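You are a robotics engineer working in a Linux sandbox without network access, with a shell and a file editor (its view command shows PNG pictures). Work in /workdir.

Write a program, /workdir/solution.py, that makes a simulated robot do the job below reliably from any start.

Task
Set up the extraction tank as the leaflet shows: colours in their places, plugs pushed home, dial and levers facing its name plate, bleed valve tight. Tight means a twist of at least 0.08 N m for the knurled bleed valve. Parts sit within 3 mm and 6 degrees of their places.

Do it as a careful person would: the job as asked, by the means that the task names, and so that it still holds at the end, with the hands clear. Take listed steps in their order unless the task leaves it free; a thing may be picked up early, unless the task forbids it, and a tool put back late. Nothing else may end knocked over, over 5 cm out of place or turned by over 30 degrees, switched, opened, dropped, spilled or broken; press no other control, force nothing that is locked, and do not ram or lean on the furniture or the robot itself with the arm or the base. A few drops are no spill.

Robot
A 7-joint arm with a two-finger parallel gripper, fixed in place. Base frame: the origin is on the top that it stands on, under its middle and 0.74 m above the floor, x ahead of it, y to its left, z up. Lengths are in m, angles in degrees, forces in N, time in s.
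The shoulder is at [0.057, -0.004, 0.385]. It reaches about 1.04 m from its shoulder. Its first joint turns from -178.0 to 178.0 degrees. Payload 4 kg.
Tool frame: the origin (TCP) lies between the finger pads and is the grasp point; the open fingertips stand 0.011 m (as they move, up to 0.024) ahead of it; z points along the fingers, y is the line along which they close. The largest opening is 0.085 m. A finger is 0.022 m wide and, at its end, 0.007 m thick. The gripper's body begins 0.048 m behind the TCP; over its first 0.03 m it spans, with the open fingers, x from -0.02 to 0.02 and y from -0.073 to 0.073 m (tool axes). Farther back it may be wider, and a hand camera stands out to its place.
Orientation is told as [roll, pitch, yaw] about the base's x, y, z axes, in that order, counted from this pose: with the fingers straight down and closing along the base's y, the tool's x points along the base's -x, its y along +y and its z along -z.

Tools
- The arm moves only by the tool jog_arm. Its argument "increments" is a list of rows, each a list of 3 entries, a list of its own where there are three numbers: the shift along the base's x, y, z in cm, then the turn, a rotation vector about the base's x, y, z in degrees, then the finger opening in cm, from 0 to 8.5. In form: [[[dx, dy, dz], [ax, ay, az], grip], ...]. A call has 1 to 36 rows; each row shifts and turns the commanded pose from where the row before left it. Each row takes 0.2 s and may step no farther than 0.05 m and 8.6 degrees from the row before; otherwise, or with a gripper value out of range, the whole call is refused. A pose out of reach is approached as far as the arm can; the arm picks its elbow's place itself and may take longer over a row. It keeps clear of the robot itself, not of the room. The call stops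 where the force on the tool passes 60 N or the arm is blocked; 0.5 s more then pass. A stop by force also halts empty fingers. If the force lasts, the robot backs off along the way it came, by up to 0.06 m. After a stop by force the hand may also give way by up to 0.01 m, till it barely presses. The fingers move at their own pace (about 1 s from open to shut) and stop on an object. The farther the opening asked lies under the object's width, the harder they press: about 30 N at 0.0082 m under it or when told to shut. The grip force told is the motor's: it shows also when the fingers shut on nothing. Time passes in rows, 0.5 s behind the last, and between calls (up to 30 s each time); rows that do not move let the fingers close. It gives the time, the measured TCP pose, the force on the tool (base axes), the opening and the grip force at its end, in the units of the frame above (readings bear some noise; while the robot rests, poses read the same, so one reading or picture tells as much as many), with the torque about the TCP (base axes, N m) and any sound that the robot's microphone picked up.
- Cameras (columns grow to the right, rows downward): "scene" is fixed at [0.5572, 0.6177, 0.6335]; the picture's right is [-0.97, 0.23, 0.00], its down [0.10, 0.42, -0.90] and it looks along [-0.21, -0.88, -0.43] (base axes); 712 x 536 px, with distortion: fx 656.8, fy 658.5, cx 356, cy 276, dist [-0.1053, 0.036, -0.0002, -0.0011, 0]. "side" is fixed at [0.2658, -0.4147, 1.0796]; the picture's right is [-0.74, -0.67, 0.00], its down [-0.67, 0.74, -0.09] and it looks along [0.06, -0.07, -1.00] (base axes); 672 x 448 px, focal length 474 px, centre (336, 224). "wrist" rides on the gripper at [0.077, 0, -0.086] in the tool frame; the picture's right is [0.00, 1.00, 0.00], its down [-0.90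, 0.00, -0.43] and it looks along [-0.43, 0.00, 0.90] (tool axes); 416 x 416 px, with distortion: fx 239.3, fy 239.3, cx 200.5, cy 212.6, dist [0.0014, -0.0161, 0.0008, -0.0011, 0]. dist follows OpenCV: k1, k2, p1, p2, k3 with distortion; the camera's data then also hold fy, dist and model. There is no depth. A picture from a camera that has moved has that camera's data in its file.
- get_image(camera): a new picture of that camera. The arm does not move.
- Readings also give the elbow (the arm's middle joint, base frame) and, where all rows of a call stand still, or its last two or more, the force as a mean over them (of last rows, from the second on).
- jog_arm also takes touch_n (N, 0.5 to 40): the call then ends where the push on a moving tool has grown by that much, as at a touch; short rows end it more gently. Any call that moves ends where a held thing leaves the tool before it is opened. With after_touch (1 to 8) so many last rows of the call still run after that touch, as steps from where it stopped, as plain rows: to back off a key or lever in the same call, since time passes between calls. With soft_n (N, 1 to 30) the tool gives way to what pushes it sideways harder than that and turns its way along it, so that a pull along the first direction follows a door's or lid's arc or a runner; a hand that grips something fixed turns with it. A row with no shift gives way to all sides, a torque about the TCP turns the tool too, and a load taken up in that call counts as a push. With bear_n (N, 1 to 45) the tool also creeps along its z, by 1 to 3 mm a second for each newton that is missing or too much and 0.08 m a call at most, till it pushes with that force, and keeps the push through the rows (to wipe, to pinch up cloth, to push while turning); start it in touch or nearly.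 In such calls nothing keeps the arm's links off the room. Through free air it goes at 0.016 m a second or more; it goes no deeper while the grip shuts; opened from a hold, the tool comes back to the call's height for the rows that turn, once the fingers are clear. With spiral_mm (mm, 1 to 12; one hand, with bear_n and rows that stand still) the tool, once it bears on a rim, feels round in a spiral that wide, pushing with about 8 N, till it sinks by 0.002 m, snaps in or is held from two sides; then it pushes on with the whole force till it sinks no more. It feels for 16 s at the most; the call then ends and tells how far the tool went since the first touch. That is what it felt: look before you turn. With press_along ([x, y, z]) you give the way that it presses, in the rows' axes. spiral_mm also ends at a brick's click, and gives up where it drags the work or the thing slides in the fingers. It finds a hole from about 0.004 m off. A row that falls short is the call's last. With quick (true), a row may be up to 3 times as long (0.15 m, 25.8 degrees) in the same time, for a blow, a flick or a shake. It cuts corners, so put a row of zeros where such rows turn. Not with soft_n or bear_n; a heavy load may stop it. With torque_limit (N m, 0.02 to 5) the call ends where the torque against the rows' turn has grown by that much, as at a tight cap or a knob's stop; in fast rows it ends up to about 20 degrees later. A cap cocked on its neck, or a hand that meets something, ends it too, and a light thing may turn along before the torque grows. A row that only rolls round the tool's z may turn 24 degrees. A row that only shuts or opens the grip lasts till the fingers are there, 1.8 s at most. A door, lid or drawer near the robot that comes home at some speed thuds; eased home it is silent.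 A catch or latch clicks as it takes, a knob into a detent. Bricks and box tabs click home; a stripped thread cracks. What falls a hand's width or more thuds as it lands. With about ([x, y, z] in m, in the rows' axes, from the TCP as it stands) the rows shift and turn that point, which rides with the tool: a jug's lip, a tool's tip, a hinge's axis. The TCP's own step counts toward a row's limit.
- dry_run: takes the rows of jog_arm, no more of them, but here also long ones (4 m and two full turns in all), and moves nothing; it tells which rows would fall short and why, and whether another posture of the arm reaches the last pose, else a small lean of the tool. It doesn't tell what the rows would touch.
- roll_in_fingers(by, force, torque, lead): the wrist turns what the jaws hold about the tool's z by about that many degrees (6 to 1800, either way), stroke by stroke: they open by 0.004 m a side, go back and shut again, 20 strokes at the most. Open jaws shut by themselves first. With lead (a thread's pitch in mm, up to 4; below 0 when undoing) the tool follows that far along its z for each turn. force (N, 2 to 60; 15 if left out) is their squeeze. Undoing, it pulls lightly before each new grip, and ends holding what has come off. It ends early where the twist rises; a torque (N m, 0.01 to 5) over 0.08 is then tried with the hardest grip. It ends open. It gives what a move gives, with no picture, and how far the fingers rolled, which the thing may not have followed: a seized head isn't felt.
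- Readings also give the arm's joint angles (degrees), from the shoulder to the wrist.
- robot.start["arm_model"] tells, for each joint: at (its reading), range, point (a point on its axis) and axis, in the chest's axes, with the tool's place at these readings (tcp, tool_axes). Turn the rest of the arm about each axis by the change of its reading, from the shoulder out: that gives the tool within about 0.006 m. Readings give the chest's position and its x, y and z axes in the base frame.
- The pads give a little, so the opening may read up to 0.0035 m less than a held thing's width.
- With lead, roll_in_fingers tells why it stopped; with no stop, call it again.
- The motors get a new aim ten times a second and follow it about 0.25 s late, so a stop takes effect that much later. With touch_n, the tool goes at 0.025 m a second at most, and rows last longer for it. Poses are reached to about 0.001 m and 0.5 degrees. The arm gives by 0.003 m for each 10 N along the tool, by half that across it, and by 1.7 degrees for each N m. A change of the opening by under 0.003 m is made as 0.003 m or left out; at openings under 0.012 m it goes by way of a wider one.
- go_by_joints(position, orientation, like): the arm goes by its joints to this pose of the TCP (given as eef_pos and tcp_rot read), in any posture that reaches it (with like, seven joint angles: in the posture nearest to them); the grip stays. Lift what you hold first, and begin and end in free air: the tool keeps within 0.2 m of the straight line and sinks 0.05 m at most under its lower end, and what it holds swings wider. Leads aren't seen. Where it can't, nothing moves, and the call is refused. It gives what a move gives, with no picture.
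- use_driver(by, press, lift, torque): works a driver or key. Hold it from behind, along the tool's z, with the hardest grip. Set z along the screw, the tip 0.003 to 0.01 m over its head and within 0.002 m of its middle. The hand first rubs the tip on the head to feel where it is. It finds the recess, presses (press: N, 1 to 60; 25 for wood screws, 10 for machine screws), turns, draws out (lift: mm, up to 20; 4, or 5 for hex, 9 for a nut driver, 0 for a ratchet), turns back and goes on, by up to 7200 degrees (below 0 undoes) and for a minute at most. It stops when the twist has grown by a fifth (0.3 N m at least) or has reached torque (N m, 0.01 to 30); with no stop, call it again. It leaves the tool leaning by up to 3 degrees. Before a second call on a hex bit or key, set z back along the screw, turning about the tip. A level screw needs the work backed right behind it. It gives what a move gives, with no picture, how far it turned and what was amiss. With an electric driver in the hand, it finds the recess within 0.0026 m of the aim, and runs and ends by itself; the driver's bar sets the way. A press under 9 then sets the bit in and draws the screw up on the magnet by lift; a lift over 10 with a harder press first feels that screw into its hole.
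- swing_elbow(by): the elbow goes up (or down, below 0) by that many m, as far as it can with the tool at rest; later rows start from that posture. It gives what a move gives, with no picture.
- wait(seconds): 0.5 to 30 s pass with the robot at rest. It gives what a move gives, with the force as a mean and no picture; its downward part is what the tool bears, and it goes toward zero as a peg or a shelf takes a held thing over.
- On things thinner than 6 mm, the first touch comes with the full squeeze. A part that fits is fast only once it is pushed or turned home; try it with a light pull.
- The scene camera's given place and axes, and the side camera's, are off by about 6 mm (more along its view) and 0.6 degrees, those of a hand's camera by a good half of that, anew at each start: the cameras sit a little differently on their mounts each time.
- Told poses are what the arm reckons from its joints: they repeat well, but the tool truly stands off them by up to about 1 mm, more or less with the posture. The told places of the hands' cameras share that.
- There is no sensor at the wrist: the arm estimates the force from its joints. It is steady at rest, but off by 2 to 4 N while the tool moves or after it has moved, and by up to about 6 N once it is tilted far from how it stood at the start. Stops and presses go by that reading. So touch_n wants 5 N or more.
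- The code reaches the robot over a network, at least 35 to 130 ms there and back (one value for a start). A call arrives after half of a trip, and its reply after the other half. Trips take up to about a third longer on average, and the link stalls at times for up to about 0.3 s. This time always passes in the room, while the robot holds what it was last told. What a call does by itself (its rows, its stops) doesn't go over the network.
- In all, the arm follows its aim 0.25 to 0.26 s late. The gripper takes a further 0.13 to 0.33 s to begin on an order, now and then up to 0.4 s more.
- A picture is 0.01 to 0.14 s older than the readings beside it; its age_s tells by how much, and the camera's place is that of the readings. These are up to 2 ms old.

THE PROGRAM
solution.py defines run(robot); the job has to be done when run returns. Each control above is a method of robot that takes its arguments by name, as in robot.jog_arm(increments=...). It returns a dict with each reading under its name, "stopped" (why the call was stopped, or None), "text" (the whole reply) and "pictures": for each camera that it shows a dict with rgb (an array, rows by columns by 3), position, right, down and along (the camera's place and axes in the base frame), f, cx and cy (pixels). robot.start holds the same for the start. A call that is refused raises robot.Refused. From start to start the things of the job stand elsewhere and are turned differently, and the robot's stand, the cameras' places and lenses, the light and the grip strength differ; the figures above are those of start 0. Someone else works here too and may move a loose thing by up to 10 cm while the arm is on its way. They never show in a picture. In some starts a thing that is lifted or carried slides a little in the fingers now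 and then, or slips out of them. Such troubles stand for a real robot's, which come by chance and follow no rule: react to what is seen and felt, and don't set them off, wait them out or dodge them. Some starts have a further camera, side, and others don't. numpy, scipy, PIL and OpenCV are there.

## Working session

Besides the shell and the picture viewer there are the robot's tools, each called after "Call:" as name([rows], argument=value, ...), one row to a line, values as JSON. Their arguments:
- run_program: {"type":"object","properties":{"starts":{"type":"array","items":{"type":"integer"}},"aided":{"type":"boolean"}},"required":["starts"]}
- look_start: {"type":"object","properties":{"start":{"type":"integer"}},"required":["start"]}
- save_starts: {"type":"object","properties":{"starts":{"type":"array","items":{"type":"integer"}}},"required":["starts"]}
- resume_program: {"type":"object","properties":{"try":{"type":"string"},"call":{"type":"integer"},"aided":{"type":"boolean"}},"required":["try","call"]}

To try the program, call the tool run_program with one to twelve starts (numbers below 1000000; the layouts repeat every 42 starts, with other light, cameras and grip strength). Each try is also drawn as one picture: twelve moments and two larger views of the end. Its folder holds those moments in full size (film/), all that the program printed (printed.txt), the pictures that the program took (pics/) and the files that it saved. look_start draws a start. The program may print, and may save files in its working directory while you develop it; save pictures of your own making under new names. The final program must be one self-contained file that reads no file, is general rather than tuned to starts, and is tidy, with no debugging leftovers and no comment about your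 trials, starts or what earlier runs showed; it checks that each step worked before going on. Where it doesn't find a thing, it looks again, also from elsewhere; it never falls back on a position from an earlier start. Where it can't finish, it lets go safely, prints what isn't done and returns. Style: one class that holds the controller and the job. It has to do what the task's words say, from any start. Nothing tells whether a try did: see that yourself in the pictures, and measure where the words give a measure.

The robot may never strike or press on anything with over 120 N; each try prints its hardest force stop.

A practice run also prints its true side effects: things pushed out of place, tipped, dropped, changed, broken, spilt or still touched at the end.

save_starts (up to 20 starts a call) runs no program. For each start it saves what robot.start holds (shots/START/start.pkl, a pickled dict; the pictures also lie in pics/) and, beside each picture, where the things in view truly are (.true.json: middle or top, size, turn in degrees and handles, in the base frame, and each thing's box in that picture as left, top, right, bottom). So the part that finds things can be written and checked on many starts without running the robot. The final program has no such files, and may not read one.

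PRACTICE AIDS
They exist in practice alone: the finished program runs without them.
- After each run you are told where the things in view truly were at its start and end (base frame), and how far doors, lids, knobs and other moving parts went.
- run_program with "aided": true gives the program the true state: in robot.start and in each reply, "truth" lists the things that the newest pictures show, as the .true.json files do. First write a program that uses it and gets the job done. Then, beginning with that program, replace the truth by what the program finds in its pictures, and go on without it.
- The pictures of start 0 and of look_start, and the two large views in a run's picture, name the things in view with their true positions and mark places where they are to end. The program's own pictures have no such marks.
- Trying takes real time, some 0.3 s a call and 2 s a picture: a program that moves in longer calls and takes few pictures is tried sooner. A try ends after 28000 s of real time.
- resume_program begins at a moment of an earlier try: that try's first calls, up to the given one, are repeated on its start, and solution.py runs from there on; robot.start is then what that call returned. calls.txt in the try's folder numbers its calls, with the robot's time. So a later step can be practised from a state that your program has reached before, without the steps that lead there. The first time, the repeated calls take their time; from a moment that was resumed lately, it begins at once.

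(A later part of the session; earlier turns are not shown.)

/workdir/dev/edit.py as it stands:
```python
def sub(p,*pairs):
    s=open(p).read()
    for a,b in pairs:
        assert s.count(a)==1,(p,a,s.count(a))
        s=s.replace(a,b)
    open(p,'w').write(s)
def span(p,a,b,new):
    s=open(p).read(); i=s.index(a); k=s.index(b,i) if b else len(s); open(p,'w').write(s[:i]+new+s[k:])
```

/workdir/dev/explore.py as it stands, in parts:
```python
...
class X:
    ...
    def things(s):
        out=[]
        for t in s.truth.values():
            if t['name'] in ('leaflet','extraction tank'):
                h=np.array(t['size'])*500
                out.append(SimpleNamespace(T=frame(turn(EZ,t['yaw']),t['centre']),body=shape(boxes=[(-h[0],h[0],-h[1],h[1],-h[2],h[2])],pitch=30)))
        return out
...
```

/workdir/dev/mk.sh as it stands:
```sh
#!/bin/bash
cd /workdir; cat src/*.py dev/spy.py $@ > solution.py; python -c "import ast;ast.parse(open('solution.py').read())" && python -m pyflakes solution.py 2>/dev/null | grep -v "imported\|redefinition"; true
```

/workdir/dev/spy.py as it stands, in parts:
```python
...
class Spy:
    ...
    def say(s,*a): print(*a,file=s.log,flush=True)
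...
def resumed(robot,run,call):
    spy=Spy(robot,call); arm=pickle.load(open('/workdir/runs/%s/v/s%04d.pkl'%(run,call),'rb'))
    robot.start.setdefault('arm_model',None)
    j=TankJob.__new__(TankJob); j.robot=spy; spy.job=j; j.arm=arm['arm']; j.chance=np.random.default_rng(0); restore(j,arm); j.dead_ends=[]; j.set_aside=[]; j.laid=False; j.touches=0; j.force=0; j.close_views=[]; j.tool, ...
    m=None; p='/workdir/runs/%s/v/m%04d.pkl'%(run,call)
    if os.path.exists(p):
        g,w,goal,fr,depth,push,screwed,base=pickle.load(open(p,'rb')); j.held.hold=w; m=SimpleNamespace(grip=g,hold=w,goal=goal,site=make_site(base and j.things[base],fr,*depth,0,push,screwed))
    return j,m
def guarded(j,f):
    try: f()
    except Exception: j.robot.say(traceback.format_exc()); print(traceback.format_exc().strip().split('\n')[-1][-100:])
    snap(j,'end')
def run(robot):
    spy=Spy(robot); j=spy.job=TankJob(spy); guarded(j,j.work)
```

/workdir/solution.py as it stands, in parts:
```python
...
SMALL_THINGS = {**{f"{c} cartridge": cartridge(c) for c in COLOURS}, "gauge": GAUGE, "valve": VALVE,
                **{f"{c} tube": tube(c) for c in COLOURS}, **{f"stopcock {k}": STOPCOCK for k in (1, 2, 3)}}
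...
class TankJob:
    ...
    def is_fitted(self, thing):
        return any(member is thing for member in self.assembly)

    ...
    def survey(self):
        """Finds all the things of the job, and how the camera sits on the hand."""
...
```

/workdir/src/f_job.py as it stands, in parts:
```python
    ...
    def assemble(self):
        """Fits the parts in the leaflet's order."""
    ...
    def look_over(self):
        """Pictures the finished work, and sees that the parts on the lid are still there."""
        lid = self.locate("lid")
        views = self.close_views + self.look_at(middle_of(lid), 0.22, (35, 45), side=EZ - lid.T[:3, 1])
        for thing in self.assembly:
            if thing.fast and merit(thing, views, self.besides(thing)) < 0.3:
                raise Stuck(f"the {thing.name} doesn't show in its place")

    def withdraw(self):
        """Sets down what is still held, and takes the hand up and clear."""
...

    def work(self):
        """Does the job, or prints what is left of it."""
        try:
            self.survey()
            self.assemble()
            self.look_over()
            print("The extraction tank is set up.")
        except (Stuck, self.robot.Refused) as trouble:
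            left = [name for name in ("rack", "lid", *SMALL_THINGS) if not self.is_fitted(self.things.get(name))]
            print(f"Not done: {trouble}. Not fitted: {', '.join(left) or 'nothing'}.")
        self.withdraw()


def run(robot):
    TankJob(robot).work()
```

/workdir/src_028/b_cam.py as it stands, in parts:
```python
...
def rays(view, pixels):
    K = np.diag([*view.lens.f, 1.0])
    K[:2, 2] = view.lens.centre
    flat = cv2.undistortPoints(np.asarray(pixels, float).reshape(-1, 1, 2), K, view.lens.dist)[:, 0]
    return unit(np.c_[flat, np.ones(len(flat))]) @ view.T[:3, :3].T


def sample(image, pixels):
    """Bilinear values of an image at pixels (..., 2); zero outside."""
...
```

```bash
cd /workdir; cat src/d_motion.py src/e_see.py
```

```text
# ---------------------------------------------------------------- the job

class Stuck(Exception):
    """The job can't go on."""


class Slipped(Exception):
    """The held part has left the fingers."""


class TankJob:
    """The arm's controller and the job that it does."""

    def __init__(self, robot):
        self.robot = robot
        self.arm = measure_arm(robot.start)
        self.chance = np.random.default_rng(0)
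        self.mount, self.camera_offsets, self.cast = CAMERA, [], np.zeros(2, np.float32)
        self.top = None
        self.things = {"stand": make_thing(STAND, frame(), "stand")}
        self.assembly = []
        self.held = None
        self.dead_ends, self.faults = [], []
        self.close_views = []
        self.set_aside, self.laid, self.touches = [], False, 0
        self.opening = WIDE
        self.aim = None
        self.note(robot.start)

    # ------------------------------------------------------------ moving

    def note(self, reply):
        self.reply, self.joints, self.width = reply, np.array(reply["joint angles"]), reply["width"]
        self.tool = frame(Rotation.from_euler("xyz", reply["tcp_rot"], degrees=True).as_matrix() @ DOWN,
                          reply["eef_pos"])
        self.force = reply["wrist_force"][2]
        if self.aim is None or reply["stopped"] or self.force < 6 and np.any(np.greater(gap(self.aim, self.tool), (2 * MM, 1.2))):
            self.aim = self.tool
        if self.held:
            self.held.T = self.tool @ self.held.in_hand
            self.held.fast |= "snap" in reply["text"].partition("heard")[2]
            if "left the tool" in (reply["stopped"] or "") or self.width < self.opening + 2 * MM:
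                raise Slipped
        return reply

    def line(self, T, step=0.02, **options):
        """Moves the tool straight to a pose."""
        shift, twist = T[:3, 3] - self.aim[:3, 3], rotvec(T[:3, :3] @ self.aim[:3, :3].T)
        n = int(np.clip(np.ceil(max(np.linalg.norm(shift) / step, np.linalg.norm(twist) / 7)), 1, 36))
        self.aim = T
        row = [list(shift / n * 100), list(twist / n), self.opening * 100]
        return self.note(self.robot.jog_arm(increments=[row] * n, **options))

    def set_opening(self, opening):
        opening = float(np.clip(opening, 0, WIDE))
        if opening != self.opening:
            self.opening = opening
            self.line(self.aim)

    def besides(self, thing):
        return [other for other in self.things.values() if other is not thing and other is not self.held]

    def obstacles(self):
        return self.besides(None)

    def load_balls(self):
        """Balls in the tool's frame that cover the hand and what it holds."""
        balls = hand_balls(round(self.width, 3))
        if self.held:
            balls = np.r_[balls, placed(body_balls(self.held.body), self.held.in_hand[None])[0]]
        return balls

    def load_room(self, poses):
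        return clearance(placed(self.load_balls(), poses), self.obstacles())

    def arm_room(self, joints):
        return clearance(arm_balls(self.arm, joints), self.obstacles())

    def good_postures(self, T):
        """Joint angles that reach a pose with room for the links, and the cost of each."""
        swings = np.array([0, -12, 12, -25, 25, -40, 40, -55, 55])
        found = postures(self.arm, T, swings)
        spare = np.minimum(found - self.arm.range[:, 0], self.arm.range[:, 1] - found)
        spare[:, 3] += 6
        cost = (0.6 * np.tile(np.abs(swings), 2) + 0.1 * np.abs(found[:, 4]) + 2 * np.maximum(22 - spare.min(1), 0)
                + 2 * np.maximum(18 - np.abs(found[:, 5]), 0) + 60 * (found[:, 5] < 0))
        good = (spare.min(1) > 7) & in_reach(self.arm, T)
        if good.any():
            good[good] = self.arm_room(found[good]) > 0.024
        return found[good], cost[good]

    def strain(self, T):
        """The cost of the arm's posture as it comes down to a pose."""
        if any(np.all(np.less(gap(T, other), (0.015, 20))) for other in self.dead_ends):
            return 999
        return 0.12 * max(self.good_postures(shifted(T, rise * EZ))[1].min(initial=9999) for rise in (0, 0.05))

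    def over(self, T):
        """The lowest pose straight over the given one at which the hand and its load are in free air."""
        poses = shifted(T, np.arange(0, 0.2, 0.006)[:, None] * EZ)
        rise = np.minimum(self.load_room(poses), FREE).argmax()
        return pulled_in(self.arm, poses[rise]) if rise else T

    def rooms(self, path):
        """The least room that the links and the hand have in many postures, and that between the two."""
        return np.array([self.arm_room(path).min(), self.load_room(forward(self.arm, path)[2]).min(),
                         own_room(self.arm, path, self.load_balls()[::10]).min()])

    def leg_is_clear(self, start, end, margins):
        """Whether the links and the hand keep their margins on the way between two postures."""
        sweep = np.linalg.norm(np.diff(arm_balls(self.arm, np.linspace(start, end, 5)), axis=0), axis=-1).sum(0).max()
        return np.all(self.rooms(np.linspace(start, end, int(sweep / 0.012 + np.abs(end - start)[4:].max() / 3) + 3)) > margins)

    def raised(self, joints, lift):
        T = shifted(forward(self.arm, joints[None])[2][0], lift * EZ)
        found = postures(self.arm, pulled_in(self.arm, T), np.arange(-60, 61, 5))
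        return found[np.abs(found - joints).sum(1).argmin()]

    def route(self, end, barred):
        """Joint angles to pass on the way to the given ones, none near a barred one; a load keeps near the straight line."""
        both = np.array([self.joints, end])
        halfway = forward(self.arm, both)[2][:, :3, 3].mean(0)
        margins, ways = np.minimum(self.rooms(both), FREE) - 4 * MM, [[]]
        for lift in (0.04, 0.08, 0.14, 0.22, 0.32):
            a, b = (self.raised(q, lift) for q in both)
            m = steered(self.arm, both.mean(0), halfway + lift * EZ)
            ways += [[m], [a], [b], [a, b]]
        for way in ways:
            if np.all(np.abs(np.reshape(way, (-1, 7)) - self.arm.range.mean(1)) < np.ptp(self.arm.range, axis=1) / 2 - 2):
                stops = [q for leg in zip([self.joints, *way], [*way, end])
                         for q in straight_legs(self.arm, *leg, 0.06 if self.held else 0.15)]
                if all(np.abs(q - other).max() > 8 for q in stops for other in barred) and all(
                        self.leg_is_clear(*leg, margins) for leg in zip([self.joints, *stops], stops)):
                    return stops
        return None

    def swing_leg(self, T, joints):
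        """Goes by the joints to a pose, in shorter legs if the robot won't take the whole; tells whether it got there."""
        angles = Rotation.from_matrix(T[:3, :3] @ DOWN).as_euler("xyz", degrees=True)
        try:
            reply = self.robot.go_by_joints(position=list(T[:3, 3]), orientation=list(angles), like=list(joints))
        except self.robot.Refused:
            middle = (self.joints + joints) / 2
            return (np.abs(joints - middle).max() > 10 and self.swing_leg(forward(self.arm, middle[None])[2][0], middle)
                    and self.swing_leg(T, joints))
        self.aim = T
        self.note(reply)
        if not reply["stopped"] and 5 * MM < gap(self.tool, T)[0] < 0.04:
            self.line(T)
        return not self.reply["stopped"] and gap(self.tool, T)[0] < 0.02

    def swing_to(self, T):
        """Takes the tool to a pose in free air, by other ways where the robot won't take one; tells whether it got there."""
        (ends, costs), barred = self.good_postures(T), []
        while len(barred) < 30:
            order = np.argsort(costs + 0.15 * np.abs(ends - self.joints).max(1))[:4 + len(barred)]
            stops = next(filter(None, (self.route(end, barred) for end in ends[order])), None)
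            if not stops:
                break
            poses = [*forward(self.arm, np.array(stops))[2][:-1], T]
            barred.append(next((q for pose, q in zip(poses, stops) if not self.swing_leg(pose, q)), None))
            if barred[-1] is None or self.reply["stopped"]:
                return barred[-1] is None
        return False

    def travel(self, T):
        """Takes the tool straight up into free air, across and straight down to a pose; tells whether it got there."""
        start, end = self.over(self.aim), self.over(T)
        if start is not self.aim:
            self.line(start)
        return self.swing_to(end) and (end is T or not self.line(T)["stopped"])

    def aloft(self, T):
        """The pose, raised till the hand and its load are well above the whole assembly."""
        top = max(carry(member.T, member.body.corners)[:, 2].max() for member in self.assembly)
        balls = placed(self.load_balls(), T[None])[0]
        return pulled_in(self.arm, shifted(T, max(top + FREE + MM - np.min(balls[:, 2] - balls[:, 3]), 0) * EZ))

    # ------------------------------------------------------------ looking

    def shoot(self):
        """Takes a picture with the hand camera; the load is blanked out."""
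        picture = self.robot.get_image(camera="wrist")["pictures"]["wrist"]
        told = told_camera(picture)
        self.camera_offsets.append(told[:3, 3] - spot(self.tool, CAMERA[:3, 3]))
        self.tool = shifted(told, -np.median(self.camera_offsets, 0)) @ inverse(CAMERA)
        if self.held:
            self.held.T = self.tool @ self.held.in_hand
        view = make_view(picture, self.tool, self.mount, self.width)
        view.maps = colour_maps(view, self.cast)
        return without(view, [self.held]) if self.held else view

    def outlooks(self, tilts):
        """Turns of the camera to choose from, and the line along which each is to see its target.

        The target is seen past a load, and a large load is kept level.
        """
        if self.held:
            yaw, aside, _ = field(np.arange(0, 360, 30), [-0.62, 0.62], 0).T
            R = self.tool[:3, :3] @ self.mount[:3, :3]
            down = swing(R[:, 2], -EZ) * self.held.body.small
            R = turn(EZ, yaw) @ from_rotvec(unit(down) * max(np.linalg.norm(down) - 25, 0)) @ R
            return R, unit(R[:, :, 2] + aside[:, None] / (1 + self.held.body.small) * R[:, :, 0] - 0.25 * R[:, :, 1])
        tilt, bearing, spin = field(tilts, np.arange(0, 360, 30), np.arange(0, 360, 30)).T
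        R = (turn(EZ, bearing) @ turn(EY, 180 - tilt) @ turn(EZ, spin))[(tilt > 0) | (bearing == 0)]
        return R @ turn(EX, -8), R[:, :, 2]

    def look_at(self, point, distance, tilts=(0, 15, 30), unlike=(), side=None, yaw=None, thing=None):
        """Pictures a point or thing, if possible from a side, at a yaw or unlike other views: a list of one or none."""
        R, sight = self.outlooks(tilts)
        tools = frame(R, point - (distance + 0.08 * bool(self.held)) * sight) @ inverse(self.mount)
        cost = 0.25 * np.linalg.norm(rotvec(tools[:, :3, :3] @ self.tool[:3, :3].T), axis=1)
        cost += 100 * np.linalg.norm(tools[:, :3, 3] - self.tool[:3, 3], axis=1)
        cost += 1.5 * np.maximum(between(tools[:, :3, 2], -EZ) - 35, 0)
        for view in unlike:
            cost += 3 * np.maximum(38 - between(sight, point - view.T[:3, 3]), 0)
        if side is not None:
            cost += between(-sight, side)
        if yaw is not None:
            cost += np.abs(wrap(lean_and_yaw(tools[:, :3, :3])[1] - yaw))
        if thing is not None and thing.body.small:
            eyes, which = np.unique((point - distance * sight).round(4), axis=0, return_inverse=True)
            cost += 120 * np.array([hidden(thing, self.besides(thing), eye).mean() for eye in eyes])[which.ravel()]
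        tries = 0
        for k in np.argsort(cost + 1000 * ~in_reach(self.arm, tools))[:200]:
            if self.load_room(tools[k:k + 1])[0] >= FREE and self.good_postures(tools[k])[1].min(initial=999) < 60:
                if self.travel(tools[k]):
                    return [self.shoot()]
                tries += 1
                if tries == 4:
                    break
        return []

    def search(self, name, views, centre, radius, least=0.72, fallen=False):
        """Searches the views for a thing round a centre, and tells whether it is plain to see."""
        thing, body = self.things.get(name), BODIES[name]
        others = [other for other in self.besides(thing) if not (self.is_fitted(thing) and self.is_fitted(other))]
        found = []
        for breadth in (5, 16) if views else ():
            found += candidates(tumbled(body) if fallen else body, views, others, centre, radius, self.top, self.chance, breadth)[:1]
            if not found or not 0.4 < found[0].merit < 1:
                break
        best = max(found, key=lambda t: t.merit, default=None)
        if best is None or best.merit < least:
            return False
        thing = self.things.setdefault(name, make_thing(body, best.T, name))
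        old, thing.T, thing.merit = thing.T, best.T, best.merit
        if thing.body.round:
            thing.T = frame(from_rotvec(swing(old[:3, 2], best.T[:3, 2])) @ old[:3, :3], best.T[:3, 3])
        if thing.body.twofold and thing.T[:3, 0] @ old[:3, 0] < 0:
            thing.T = thing.T @ frame(turn(EZ, 180))
        self.follow(thing, old)
        return True

    def is_fitted(self, thing):
        return any(member is thing for member in self.assembly)

    def follow(self, thing, old):
        """Moves the rest of the assembly along with a member that has a new pose."""
        if self.is_fitted(thing):
            change = thing.T @ inverse(old)
            for member in self.assembly:
                member.T = member.T if member is thing else change @ member.T

    def survey(self):
        """Finds all the things of the job, and how the camera sits on the hand."""
        ahead = table_heading(self.robot.start["pictures"]["scene"])
        self.line(shifted(self.aim, max(0.34 - self.aim[2, 3], 0) * EZ), 0.04)
        self.things["unseen"] = make_thing(UNSEEN, frame())
        targets = [turn(EZ, ahead + aside) @ EX * reach for reach, aside in
                   ((0.58, 0), (0.78, -8), (0.42, 22), (0.62, -28), (0.75, 18), (0.4, -20), (0.6, 40))]
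        views = []

        def find_from_above(names):
            while True:
                if len(views) >= 3:
                    self.cast = colour_cast(views)
                    for view in views:
                        view.T, view.maps = view.tool @ self.mount, colour_maps(view, self.cast)
                    self.top = table_top(views)
                    unseen = self.things.pop("unseen", None)
                    names = [n for n in names if not self.search(
                        n, views, turn(EZ, ahead) @ EX * 0.55, 0.6, 0.8 if targets else 0.6)]
                    if unseen and "leaflet" not in self.things:
                        self.things["unseen"] = unseen
                    if not names:
                        return
                if not targets:
                    raise Stuck(f"can't find the {names[0]}")
                point = targets.pop(0)
                views.extend(self.look_at(point, 0.49, (0, 15, 25), side=EZ - unit(point) * (np.linalg.norm(point) - 0.5)))

        find_from_above(["leaflet", "board"])
        along = heading(self.things["board"].T[:3, 0])
        along += 90 * round(wrap(heading(self.things["leaflet"].T[:3, 0]) - along) / 90)
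        self.things["wall"] = make_thing(WALL, frame(turn(EZ, along)), "wall")
        near = self.calibrate_on_board(views)
        find_from_above(["leaflet", "tank", "lid", "rack"])
        self.find_small_things(near)
        self.find_name_plate()

    def calibrate_on_board(self, far_views):
        """Pictures the board from all round with the hand turned; the views are the result."""
        board, views = self.things["board"], []
        centre, ahead = middle_of(board), heading(board.T[:3, 3])
        for yaw, bearing, distance in ((20, 0, 0.33), (80, 90, 0.25), (140, 135, 0.3), (-160, 180, 0.25),
                                       (-100, 270, 0.3), (-40, 315, 0.25)):
            out = turn(EZ, ahead + bearing) @ EX
            views += self.look_at(centre + 0.04 * out, distance, (10, 20, 30), side=EZ + 0.4 * out, yaw=ahead + yaw)
        own_view = SimpleNamespace(**vars(views[0]))
        own_view.image, own_view.free = np.median([v.image for v in views + far_views], 0), np.ones_like(own_view.free)
        fingers, steps = make_thing(FINGERS, own_view.tool), np.arange(-10, 10, 0.6) * MM
        seen = slide_onto_edges(fingers, own_view, field(steps, steps, 1.5 * steps[::2]) @ own_view.T[:3, :3].T)
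        first, trials = inverse(seen.T) @ own_view.T, []
        while len(trials) < 6 or len(trials) < 60 and max(trial[0] for trial in trials) < 0.5:
            off = self.chance.normal(size=3) * [MM, MM, 0] * min(3 + len(trials) / 2, 10)
            trial = make_thing(BOARD, board.T @ frame(turn(EZ, 180 * len(trials)), off))
            mount = calibrate(views + far_views, trial, first, own_view, fingers)
            trials.append((support(trial, views, []), trial.T, mount))
        _, board.T, self.mount = max(trials, key=lambda trial: trial[0])
        for view in views:
            view.T = view.tool @ self.mount
        return views

    def find_small_things(self, views):
        """Searches the board and the table round it, with more views as long as something is missing."""
        centre = self.things["board"].T[:3, 3]
        for bearings in ((), (0, 120, 240), (60, 180, 300)):
            for bearing in bearings:
                views = views + self.look_at(centre + turn(EZ, bearing) @ EX * 0.15, 0.27)
            for name in SMALL_THINGS:
                if name not in self.things:
                    self.search(name, views, centre, 0.3)
            if all(name in self.things for name in SMALL_THINGS):
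                return

    def find_name_plate(self):
        """Turns the tank's frame so that its name plate is on the -y side."""
        tank, contrast = self.locate("tank"), 0
        for side in (1, -1) * 3:
            views = self.look_at(middle_of(tank), 0.25, (30, 40), side=EZ + side * tank.T[:3, 1])
            if views and self.confirm(tank, views):
                contrast += plate_side(tank, views)
            else:
                self.locate("tank")
            if abs(contrast) > 0.4:
                tank.T = tank.T @ frame(turn(EZ, 180 * (contrast < 0)))
                self.assembly.append(tank)
                return
        raise Stuck("can't see the name plate")

    def confirm(self, thing, views):
        """Fits a thing to close views, and tells whether they show it about where it was."""
        others, old = self.besides(thing), thing.T
        slack = thing.body.slack * (0.6 if thing.body.small else 0.4)
        if self.is_fitted(thing):
            slack[2:5] = 0.001
        fit(thing, views, others, slack)
        thing.merit = hop(thing, views, others, slack, self.chance, 5)
        there = thing.merit >= (0.6 if thing.body.small else 0.7)
        thing.T = thing.T if there else old
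        self.follow(thing, old)
        if thing.body.small and not thing.fast and thing.merit < 1.0:
            there |= self.search(thing.name, views, middle_of(thing) * [1, 1, 0], 0.06, thing.merit + 0.03 if there else 0.75)
        if not there:
            return False
        if thing.body is GAUGE:
            read_dial(thing, views, others)
        lowest = carry(thing.T, thing.body.points)[:, 2].min()
        if thing.body.small and abs(lowest) < 2.5 * MM:
            thing.T = shifted(thing.T, -lowest * EZ)
        return True

    def check_round(self, centre, radius, views, but):
        """Sees that the things round a place are still where they were."""
        for other in self.besides(but):
            if other.name not in BODIES or self.is_fitted(other) and (other.body is not TANK or self.is_fitted(but)):
                continue
            if other.body.small and np.linalg.norm(middle_of(other) - centre) < radius:
                if obscurity(other, views, self.besides(other)) < 0.1 and not self.confirm(other, views):
                    self.search(other.name, views, centre * [1, 1, 0], 0.15, 0.8)
            elif not other.body.small and distance_to(other.body, spot(inverse(other.T), centre)) < radius / 2:
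                if not self.touch_up(other, views):
                    self.search(other.name, views, middle_of(other) * [1, 1, 0], 0.13, 0.9)

    def hunt(self, name):
        """Searches for a thing that isn't where it was: round that place, then all over the table."""
        thing = self.things.get(name)
        if self.is_fitted(thing):
            thing = self.things["lid" if self.is_fitted(self.things["lid"]) else "tank"]
            name = thing.name
        last = middle_of(thing or self.things["board"]) * [1, 1, 0]
        level = thing.T[2, 3] if self.is_fitted(thing) else 0
        steps = np.arange(-0.9, 0.91, 0.2)
        places = field(steps, steps, 0)
        places = places[(inset(self.top, places) > 0) & (np.abs(np.linalg.norm(places, axis=1) - 0.55) < 0.35)
                        & (carry(inverse(self.things["leaflet"].T), places)[:, 2] > 0)]
        for centre in [last, *places[np.argsort(np.linalg.norm(places - last, axis=1))]]:
            views = []
            for _ in range(3 if centre is last else 2):
                views += self.look_at(centre + level * EZ, 0.3, unlike=views, yaw=lean_and_yaw(self.tool[:3, :3])[1] + 60)
            found = self.search(name, views, centre + level * EZ, 0.22)
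            if name in ("lid", "rack") and not self.is_fitted(thing):
                found |= self.search(name, views, centre, 0.15, thing.merit + 0.05 if found else 0.72, fallen=True)
            if found:
                self.check_round(centre, 0.13, views, self.things[name])
                if self.look_closely(self.things[name]):
                    return
        raise Stuck(f"can't find the {name}")

    def look_closely(self, thing):
        """Finds a thing's pose, and that of its loose neighbours, from two close views; tells whether it is there."""
        distance = 0.17 if thing.body.small else 0.23
        low = thing.body is GAUGE and thing.T[2, 2] > 0.5
        front = (2 - 1.3 * low) * EZ - thing.T[:3, 1] if thing.body is GAUGE else None
        views = self.look_at(middle_of(thing), distance, (35, 45, 55) if low else (15, 25), side=front, thing=thing)
        views += self.look_at(middle_of(thing), distance, (15, 25, 35), unlike=views, thing=thing)
        self.close_views = views
        if not (views and self.confirm(thing, views)):
            return False
        self.check_round(middle_of(thing), 0.08, views, thing)
        return True

    def locate(self, name):
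        """The thing of that name, with its pose from close views, wherever it has got to."""
        for _ in range(3):
            if name in self.things and self.look_closely(self.things[name]):
                return self.things[name]
            self.hunt(name)
        raise Stuck(f"can't make out the {name}")

    def loose(self):
        return [t for t in self.things.values() if t.body.small and not self.is_fitted(t) and t is not self.held]

    def view_of_load(self, view):
        """The same picture with the load showing; the fingers hide nothing of a small one."""
        free = np.ones_like(view.free) if self.held.body.small else hand_mask(view.lens, self.mount, self.width)
        return SimpleNamespace(**{**vars(view), "free": free})

    def memorise_load(self):
        """Pictures the thing that has just been gripped, and notes where its edges are."""
        view, thing = self.view_of_load(self.shoot()), self.held
        fit(thing, [view], self.besides(thing), SNUG, (2, 2), axes(thing.T[:3, 2], self.tool[:3, 1]))
        thing.in_hand, thing.hung = inverse(self.tool) @ thing.T, -self.tool[2, :3]
        thing.imprint = imprint(thing, view, self.besides(thing))

    def check_load(self):
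        """Pictures the held thing and finds whether it has slid in the fingers; the view past it is the result."""
        past, thing = self.shoot(), self.held
        view, basis = self.view_of_load(past), axes(middle_of(thing) - past.T[:3, 3], self.tool[:3, 1])
        downs = unit(np.array([thing.hung, -self.tool[2, :3]]) * [1, 0, 1])

        def attempt(shift, twist, slack, reaches):
            ghost = make_thing(thing.imprint, self.tool @ frame(turn(EY, twist), shift) @ thing.in_hand)
            fit(ghost, [view], [], slack, reaches, basis)
            change = inverse(self.tool) @ ghost.T @ inverse(thing.in_hand)
            aside = np.linalg.norm(np.cross(downs, change[:3, 3]), axis=1).min()
            doubt = 10 * np.linalg.norm(change[:3, 3]) + 40 * aside + 0.007 * abs(rotvec(change[:3, :3])[1])
            return support(ghost, [view], [], 4) - doubt, ghost.T

        loose = [0.4, 1, 0.2 if thing.body.small else 1, 3, 1, 1]
        thing.merit, _ = attempt(np.zeros(3), 0, SNUG, (2, 2))
        trials = [attempt(far * MM * down, twist, loose, (4, 3, 2, 2, 1.5)) for down in downs[:1 + (between(*downs) > 15)]
                  for far in (-6, -3, 0, 3, 6, 9, 12, 16) for twist in (0, -7, 7, -15, 15, -24, 24)]
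        score, T = max(trials, key=lambda trial: trial[0])
        if score > max(1.3 * thing.merit, 0.42):
            thing.T, thing.in_hand, thing.merit = T, inverse(self.tool) @ T, score
        thing.hung = downs[1]
        return without(past, [thing])

    def touch_up(self, thing, views):
        """Corrects a standing thing's place by the little that its visible edges tell; tells whether it is there."""
        old, others = thing.T, self.besides(thing)
        fit(thing, views, others, [0.5, 0.5, 0.001, 0.001, 0.001, 0.2], (3, 2, 2))
        there = support(thing, views, others) > 0.27
        thing.T = thing.T if there else old
        self.follow(thing, old)
        return there
```

```bash
cd /workdir; cat dev/r.sh; cat dev/edit.py; cat dev/cut.sh; ls runs | tail -20
```

```text
#!/bin/bash
python dev/rep.py $1 | sed -E 's/ s[0-9]@[0-9]+:( >(gr|bo)(\$[0-9]+)?\(-?[0-9]\))* P>li@[0-9]+\([0-9 ]*\)$//; s/REFUSED_go_by_@[0-9]+ //g; s/ calls.*set up.//; s/_start/_/' | grep -v "^ *$" | grep -vE "^  [a-z0-9]+@[0-9]+:( >[a-z0-9:]*\(-?[0-9]\))*$" | awk '/^  rra/{m=0;a=0;t="";for(i=2;i<=NF;i+=2){split($i,p,"/"); if(p[1]+0>m)m=p[1]+0; y=p[2]+0; if(y<0)y=-y; if(y>a)a=y; if($i~/t[3-9]/||y>2)t=t" "$(i-1)":"$i}; print "  max "m"mm "a"deg"t; next}{print}' | cut -c1-${2:-300}
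def sub(p,*pairs):
    s=open(p).read()
    for a,b in pairs:
        assert s.count(a)==1,(p,a,s.count(a))
        s=s.replace(a,b)
    open(p,'w').write(s)
def span(p,a,b,new):
    s=open(p).read(); i=s.index(a); k=s.index(b,i) if b else len(s); open(p,'w').write(s[:i]+new+s[k:])
#!/bin/bash
# cut.sh RUN PATTERN [after] [nth] : lines from the nth match on
awk -v p="$2" -v n=${3:-30} -v k=${4:-1} '$0~p{c++; if(c==k)s=1} s&&n>0{print; n--}' runs/$1/log.txt | sed 's/ M \[[^]]*\]//; s/mF: \[[^]]*\]//; s/jog_//; s/  */ /g; s/ cpu.*//' | grep -v "s \[0. 0. 0.\] p.*w85" | cut -c1-${5:-140}
030_start42
030_start47
030_start71
030_start74
030_start75
030_start76
030_start77
030_start79
030_start80
030_start81
030_start82
030_start83
031_start77
032_start4
033_start76
034_start11
035_start61
036_start11
037_start76
038_start4
```

```bash
cd /workdir; ls runs/030_start42 runs/030_start42/film | head -40; cat runs/030_start42/printed.txt | head; cat dev/rep.py; tail -5 runs/030_start42/log.txt | cut -c1-300
```

```text
runs/030_start42:
calls.txt
film
film.png
log.txt
pics
printed.txt
solution.py
v

runs/030_start42/film:
00_0s.png
01_82s.png
02_108s.png
03_180s.png
04_258s.png
05_363s.png
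06_472s.png
07_714s.png
08_986s.png
09_1287s.png
10_1427s.png
11_1517s.png
The extraction tank is set up.
"""condensed report: rep.py RUNPREFIX [v]"""
import re,sys,glob,os
import numpy as np
def arr(s): return np.array(s.replace('-',' -').split(),float)
def ab(n): w=n.split(); return n[:5] if len(w)==1 else w[0][0]+w[1][:2]
for r in sorted(glob.glob('/workdir/runs/%s*'%sys.argv[1]),key=lambda r:int(r.split('start')[1])):
    L=open(r+'/log.txt').read().split('\n'); out=[]; pecks=[]; dest=None; n=0; clock=0; ev=[]; name=cur='survey'; moves=0
    def flush():
        global ev,moves
        odd=[e for e in ev if not e.startswith('>')]
        if odd or len(sys.argv)>2: out.append('  %s: %s'%(name,' '.join(ev)))
        ev=[]
    for l in L:
        m=re.match(r' +(\d+) (\d+)s (\w+)',l)
        if m:
            n,clock=int(m[1]),int(m[2])
            if 'left the tool' in l or 'thud' in l: ev.append('%s@%d'%('THUD' if 'thud' in l else 'LEFT',n))
            if re.search('blocked|passe[sd]|crack',l): ev.append('STOP@%d'%n)
            if 'TOUCH' in l and re.search('touch=(10|20)',l): ev.append('bump@%d'%n)
        m=re.match(r'SNAP (\d+) install (.*) cpu',l)
        if m: flush(); name=ab(m[2])+'@'+m[1]; cur=m[2]
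        m=re.match(r' choose (.*?) +(flat)? *-> (\w+) cost (\S+) w(\S+) pick(\d+) place(\d+)',l)
        if m: dest='>%s%s%s'%('' if m[1]==cur else ab(m[1])+':',m[3][:2],'' if float(m[4])<45 else '$%.0f'%float(m[4]))
        if l.startswith(' choose none'): dest='none'
        if l.startswith('  peck'): pecks.append(float(l.split()[1]))
        if l.startswith(' put'):
            ok='True' in l; ev.append((dest if ok and len(pecks)<2 else ('P' if ok else 'MISS')+dest+'@%d'%n)+('(%s)'%(' '.join('%.0f'%p for p in pecks) if len(pecks)<8 else '%dx %.0f..%.0f'%(len(pecks),min(pecks),max(pecks))))); pecks=[]
        if l.startswith(' take False'): ev.append('NOTAKE@%d'%n)
        if l.startswith(('  OFF',' WAYD',' HUNT',' DRAG',' shove','  LOOK F','  TRAVEL F','REFUSED')): ev.append(re.sub(' +','_',l.strip())[:(34 if 'DRAG' in l else 14)]+'@%d'%n)
        m=re.match(r'  (load|grip) (\d+) (\S+)(?: slid \[(.*?)\] \[(.*?)\])? err \[(.*?)\] tilt (\d+)/(\d+)',l)
        if m:
            e=arr(m[6]); sl=m[4] and np.linalg.norm(arr(m[4]))+np.linalg.norm(arr(m[5]))>0.1
            if sl: ev.append('slid%.0f/%.0f(e%.0f)@%s'%(np.linalg.norm(arr(m[4])),np.linalg.norm(arr(m[5])),np.linalg.norm(e),m[2]))
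            elif np.linalg.norm(e)>3.5 and m[1]=='load': ev.append('ERR%s@%s'%(e.round().astype(int).tolist(),m[2]))
        if l.startswith('FINAL'): flush(); out.append('  '+l[6:])
        if l.startswith('  File'): where=l.strip()[20:]
        if re.match(r'\w*(Error|Stuck|Slipped)',l): out.append('  '+where+' '+l.strip()[:110])
    flush()
    p=open(r+'/printed.txt').read().strip() if os.path.exists(r+'/printed.txt') else ''
    print(os.path.basename(r),'%d calls %ds'%(n,clock),p.split('Not fitted')[0][:80]); print('\n'.join(out[:40]))
  confirm 658 lid 2 True 1.03 err [ 1.7 -0.7  0. ] tilt 0/0 yaw -169.0/-169.0
SNAP 662 over cpu 402
FINAL rra 1.0/0 rtu 1.2/0 ytu 1.0/0 btu 1.8/0 lli 1.0/0 gga 1.1/0 vva 1.9/0 s1 1.3/0 s2 1.1/1 s3 0.9/1 rca 1.2/0 yca 1.0/0 bca 1.1/0
    663 1517s jog_ [ 0.  0. 80.]  p [ 313.5 -370.7  240.5] F [ 3.1 -0.2 -3.2] M [-44. -11. -60.] w85.3 g0 
SNAP 663 end cpu 402
```

```bash
cd /workdir; python - <<'E'
import sys; sys.path.insert(0,'dev')
from edit import *
span('src/f_job.py','    def work(self):','def run(robot):','''    def work(self):
        """Does the job, or prints what is left of it."""
        try:
            self.survey()
            self.assemble()
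            self.look_over()
        except Exception as trouble:
            left = [name for name in ("rack", "lid", *SMALL_THINGS) if not self.is_fitted(self.things.get(name))]
            self.faults += [str(trouble)] + [f"not fitted: {', '.join(left)}"] * bool(left)
        print(f"Not done: {'; '.join(self.faults)}." if self.faults else "The extraction tank is set up.")
        self.withdraw()


''')
sub('dev/spy.py',("j.dead_ends=[];","j.dead_ends=[]; j.faults=[];"),("def guarded(j,f):",'''def loud(name):
    f=getattr(TankJob,name)
    def g(j):
        try: return f(j)
        except Exception: j.robot.say(traceback.format_exc()); raise
    setattr(TankJob,name,g)
for _n in ('survey','assemble','look_over'): loud(_n)
def guarded(j,f):'''))
E
grep -n "dead_ends" dev/lib2.py; dev/mk.sh; tail -5 solution.py; grep -n "rays" src/*.py
```

```text
5:    d=state(run,n); j=TankJob.__new__(TankJob); j.chance=np.random.default_rng(0); j.things=things_of(d); j.dead_ends=[]; j.set_aside=[]; j.close_views=[]
    try: f()
    except Exception: j.robot.say(traceback.format_exc()); print(traceback.format_exc().strip().split('\n')[-1][-100:])
    snap(j,'end')
def run(robot):
    spy=Spy(robot); j=spy.job=TankJob(spy); guarded(j,j.work)
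src/b_cam.py:39:def rays(view, pixels):
src/f_job.py:331:        strays = [other.name for other in self.loose() if other.merit < 0.55]
src/f_job.py:332:        for name in strays + [thing.name] * bool(strays):
```

```bash
cd /workdir; for r in 024 025 026 027 028 029 030; do echo -n "$r: "; ls -d runs/${r}_* 2>/dev/null | sed 's/.*start//' | awk '{printf "%d ", $1%42}'; echo; done; grep -n "rays(" dev/*.py | head -5; cat src/b_cam.py | sed -n 30,54p
```

```text
024: 1 13 17 21 27 3 34 36 5 8 
025: 5 
026: 1 13 17 21 27 34 36 8 
027: 8 
028: 10 11 12 14 15 16 2 3 4 8 6 9 
029: 18 19 20 22 23 24 25 26 28 29 30 31 
030: 0 5 29 32 33 34 35 37 38 39 40 41 
dev/collect.py:36:    g=np.arange(-0.85,0.85,0.01); P=np.stack(np.broadcast_arrays(g[None],g[:,None],0.),-1)
dev/t_scene.py:7:    g=np.arange(-1.1,1.1,0.005); P=np.stack(np.broadcast_arrays(g[None],g[::-1,None],0.),-1)
    u = x * gain + near * (2 * p1 * xy + p2 * (r2 + 2 * x * x))
    v = y * gain + near * (p1 * (r2 + 2 * y * y) + 2 * p2 * xy)
    return np.stack([u, v], -1) * lens.f + lens.centre


def project(view, points):
    return to_pixels(view.lens, (points - view.T[:3, 3]) @ view.T[:3, :3])


def rays(view, pixels):
    K = np.diag([*view.lens.f, 1.0])
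    K[:2, 2] = view.lens.centre
    flat = cv2.undistortPoints(np.asarray(pixels, float).reshape(-1, 1, 2), K, view.lens.dist)[:, 0]
    return unit(np.c_[flat, np.ones(len(flat))]) @ view.T[:3, :3].T


def sample(image, pixels):
    """Bilinear values of an image at pixels (..., 2); zero outside."""
    flat = np.clip(pixels, -9, 9999).reshape(-1, 2).astype(np.float32)
    grid = np.concatenate([flat, np.zeros((-len(flat) % 1024, 2), np.float32)]).reshape(-1, 1024, 2)
    if not len(flat):
        return np.zeros(pixels.shape[:-1] + image.shape[2:], image.dtype)
    values = cv2.remap(image, grid, None, cv2.INTER_LINEAR)
    return values.reshape((-1,) + image.shape[2:])[:len(flat)].reshape(pixels.shape[:-1] + image.shape[2:])
```

```bash
cd /workdir; python - <<'E'
import sys; sys.path.insert(0,'dev')
from edit import *
span('src/b_cam.py','def rays(','def sample(','')
E
dev/mk.sh; cp -r src src_039
```

```text
(no output)
```

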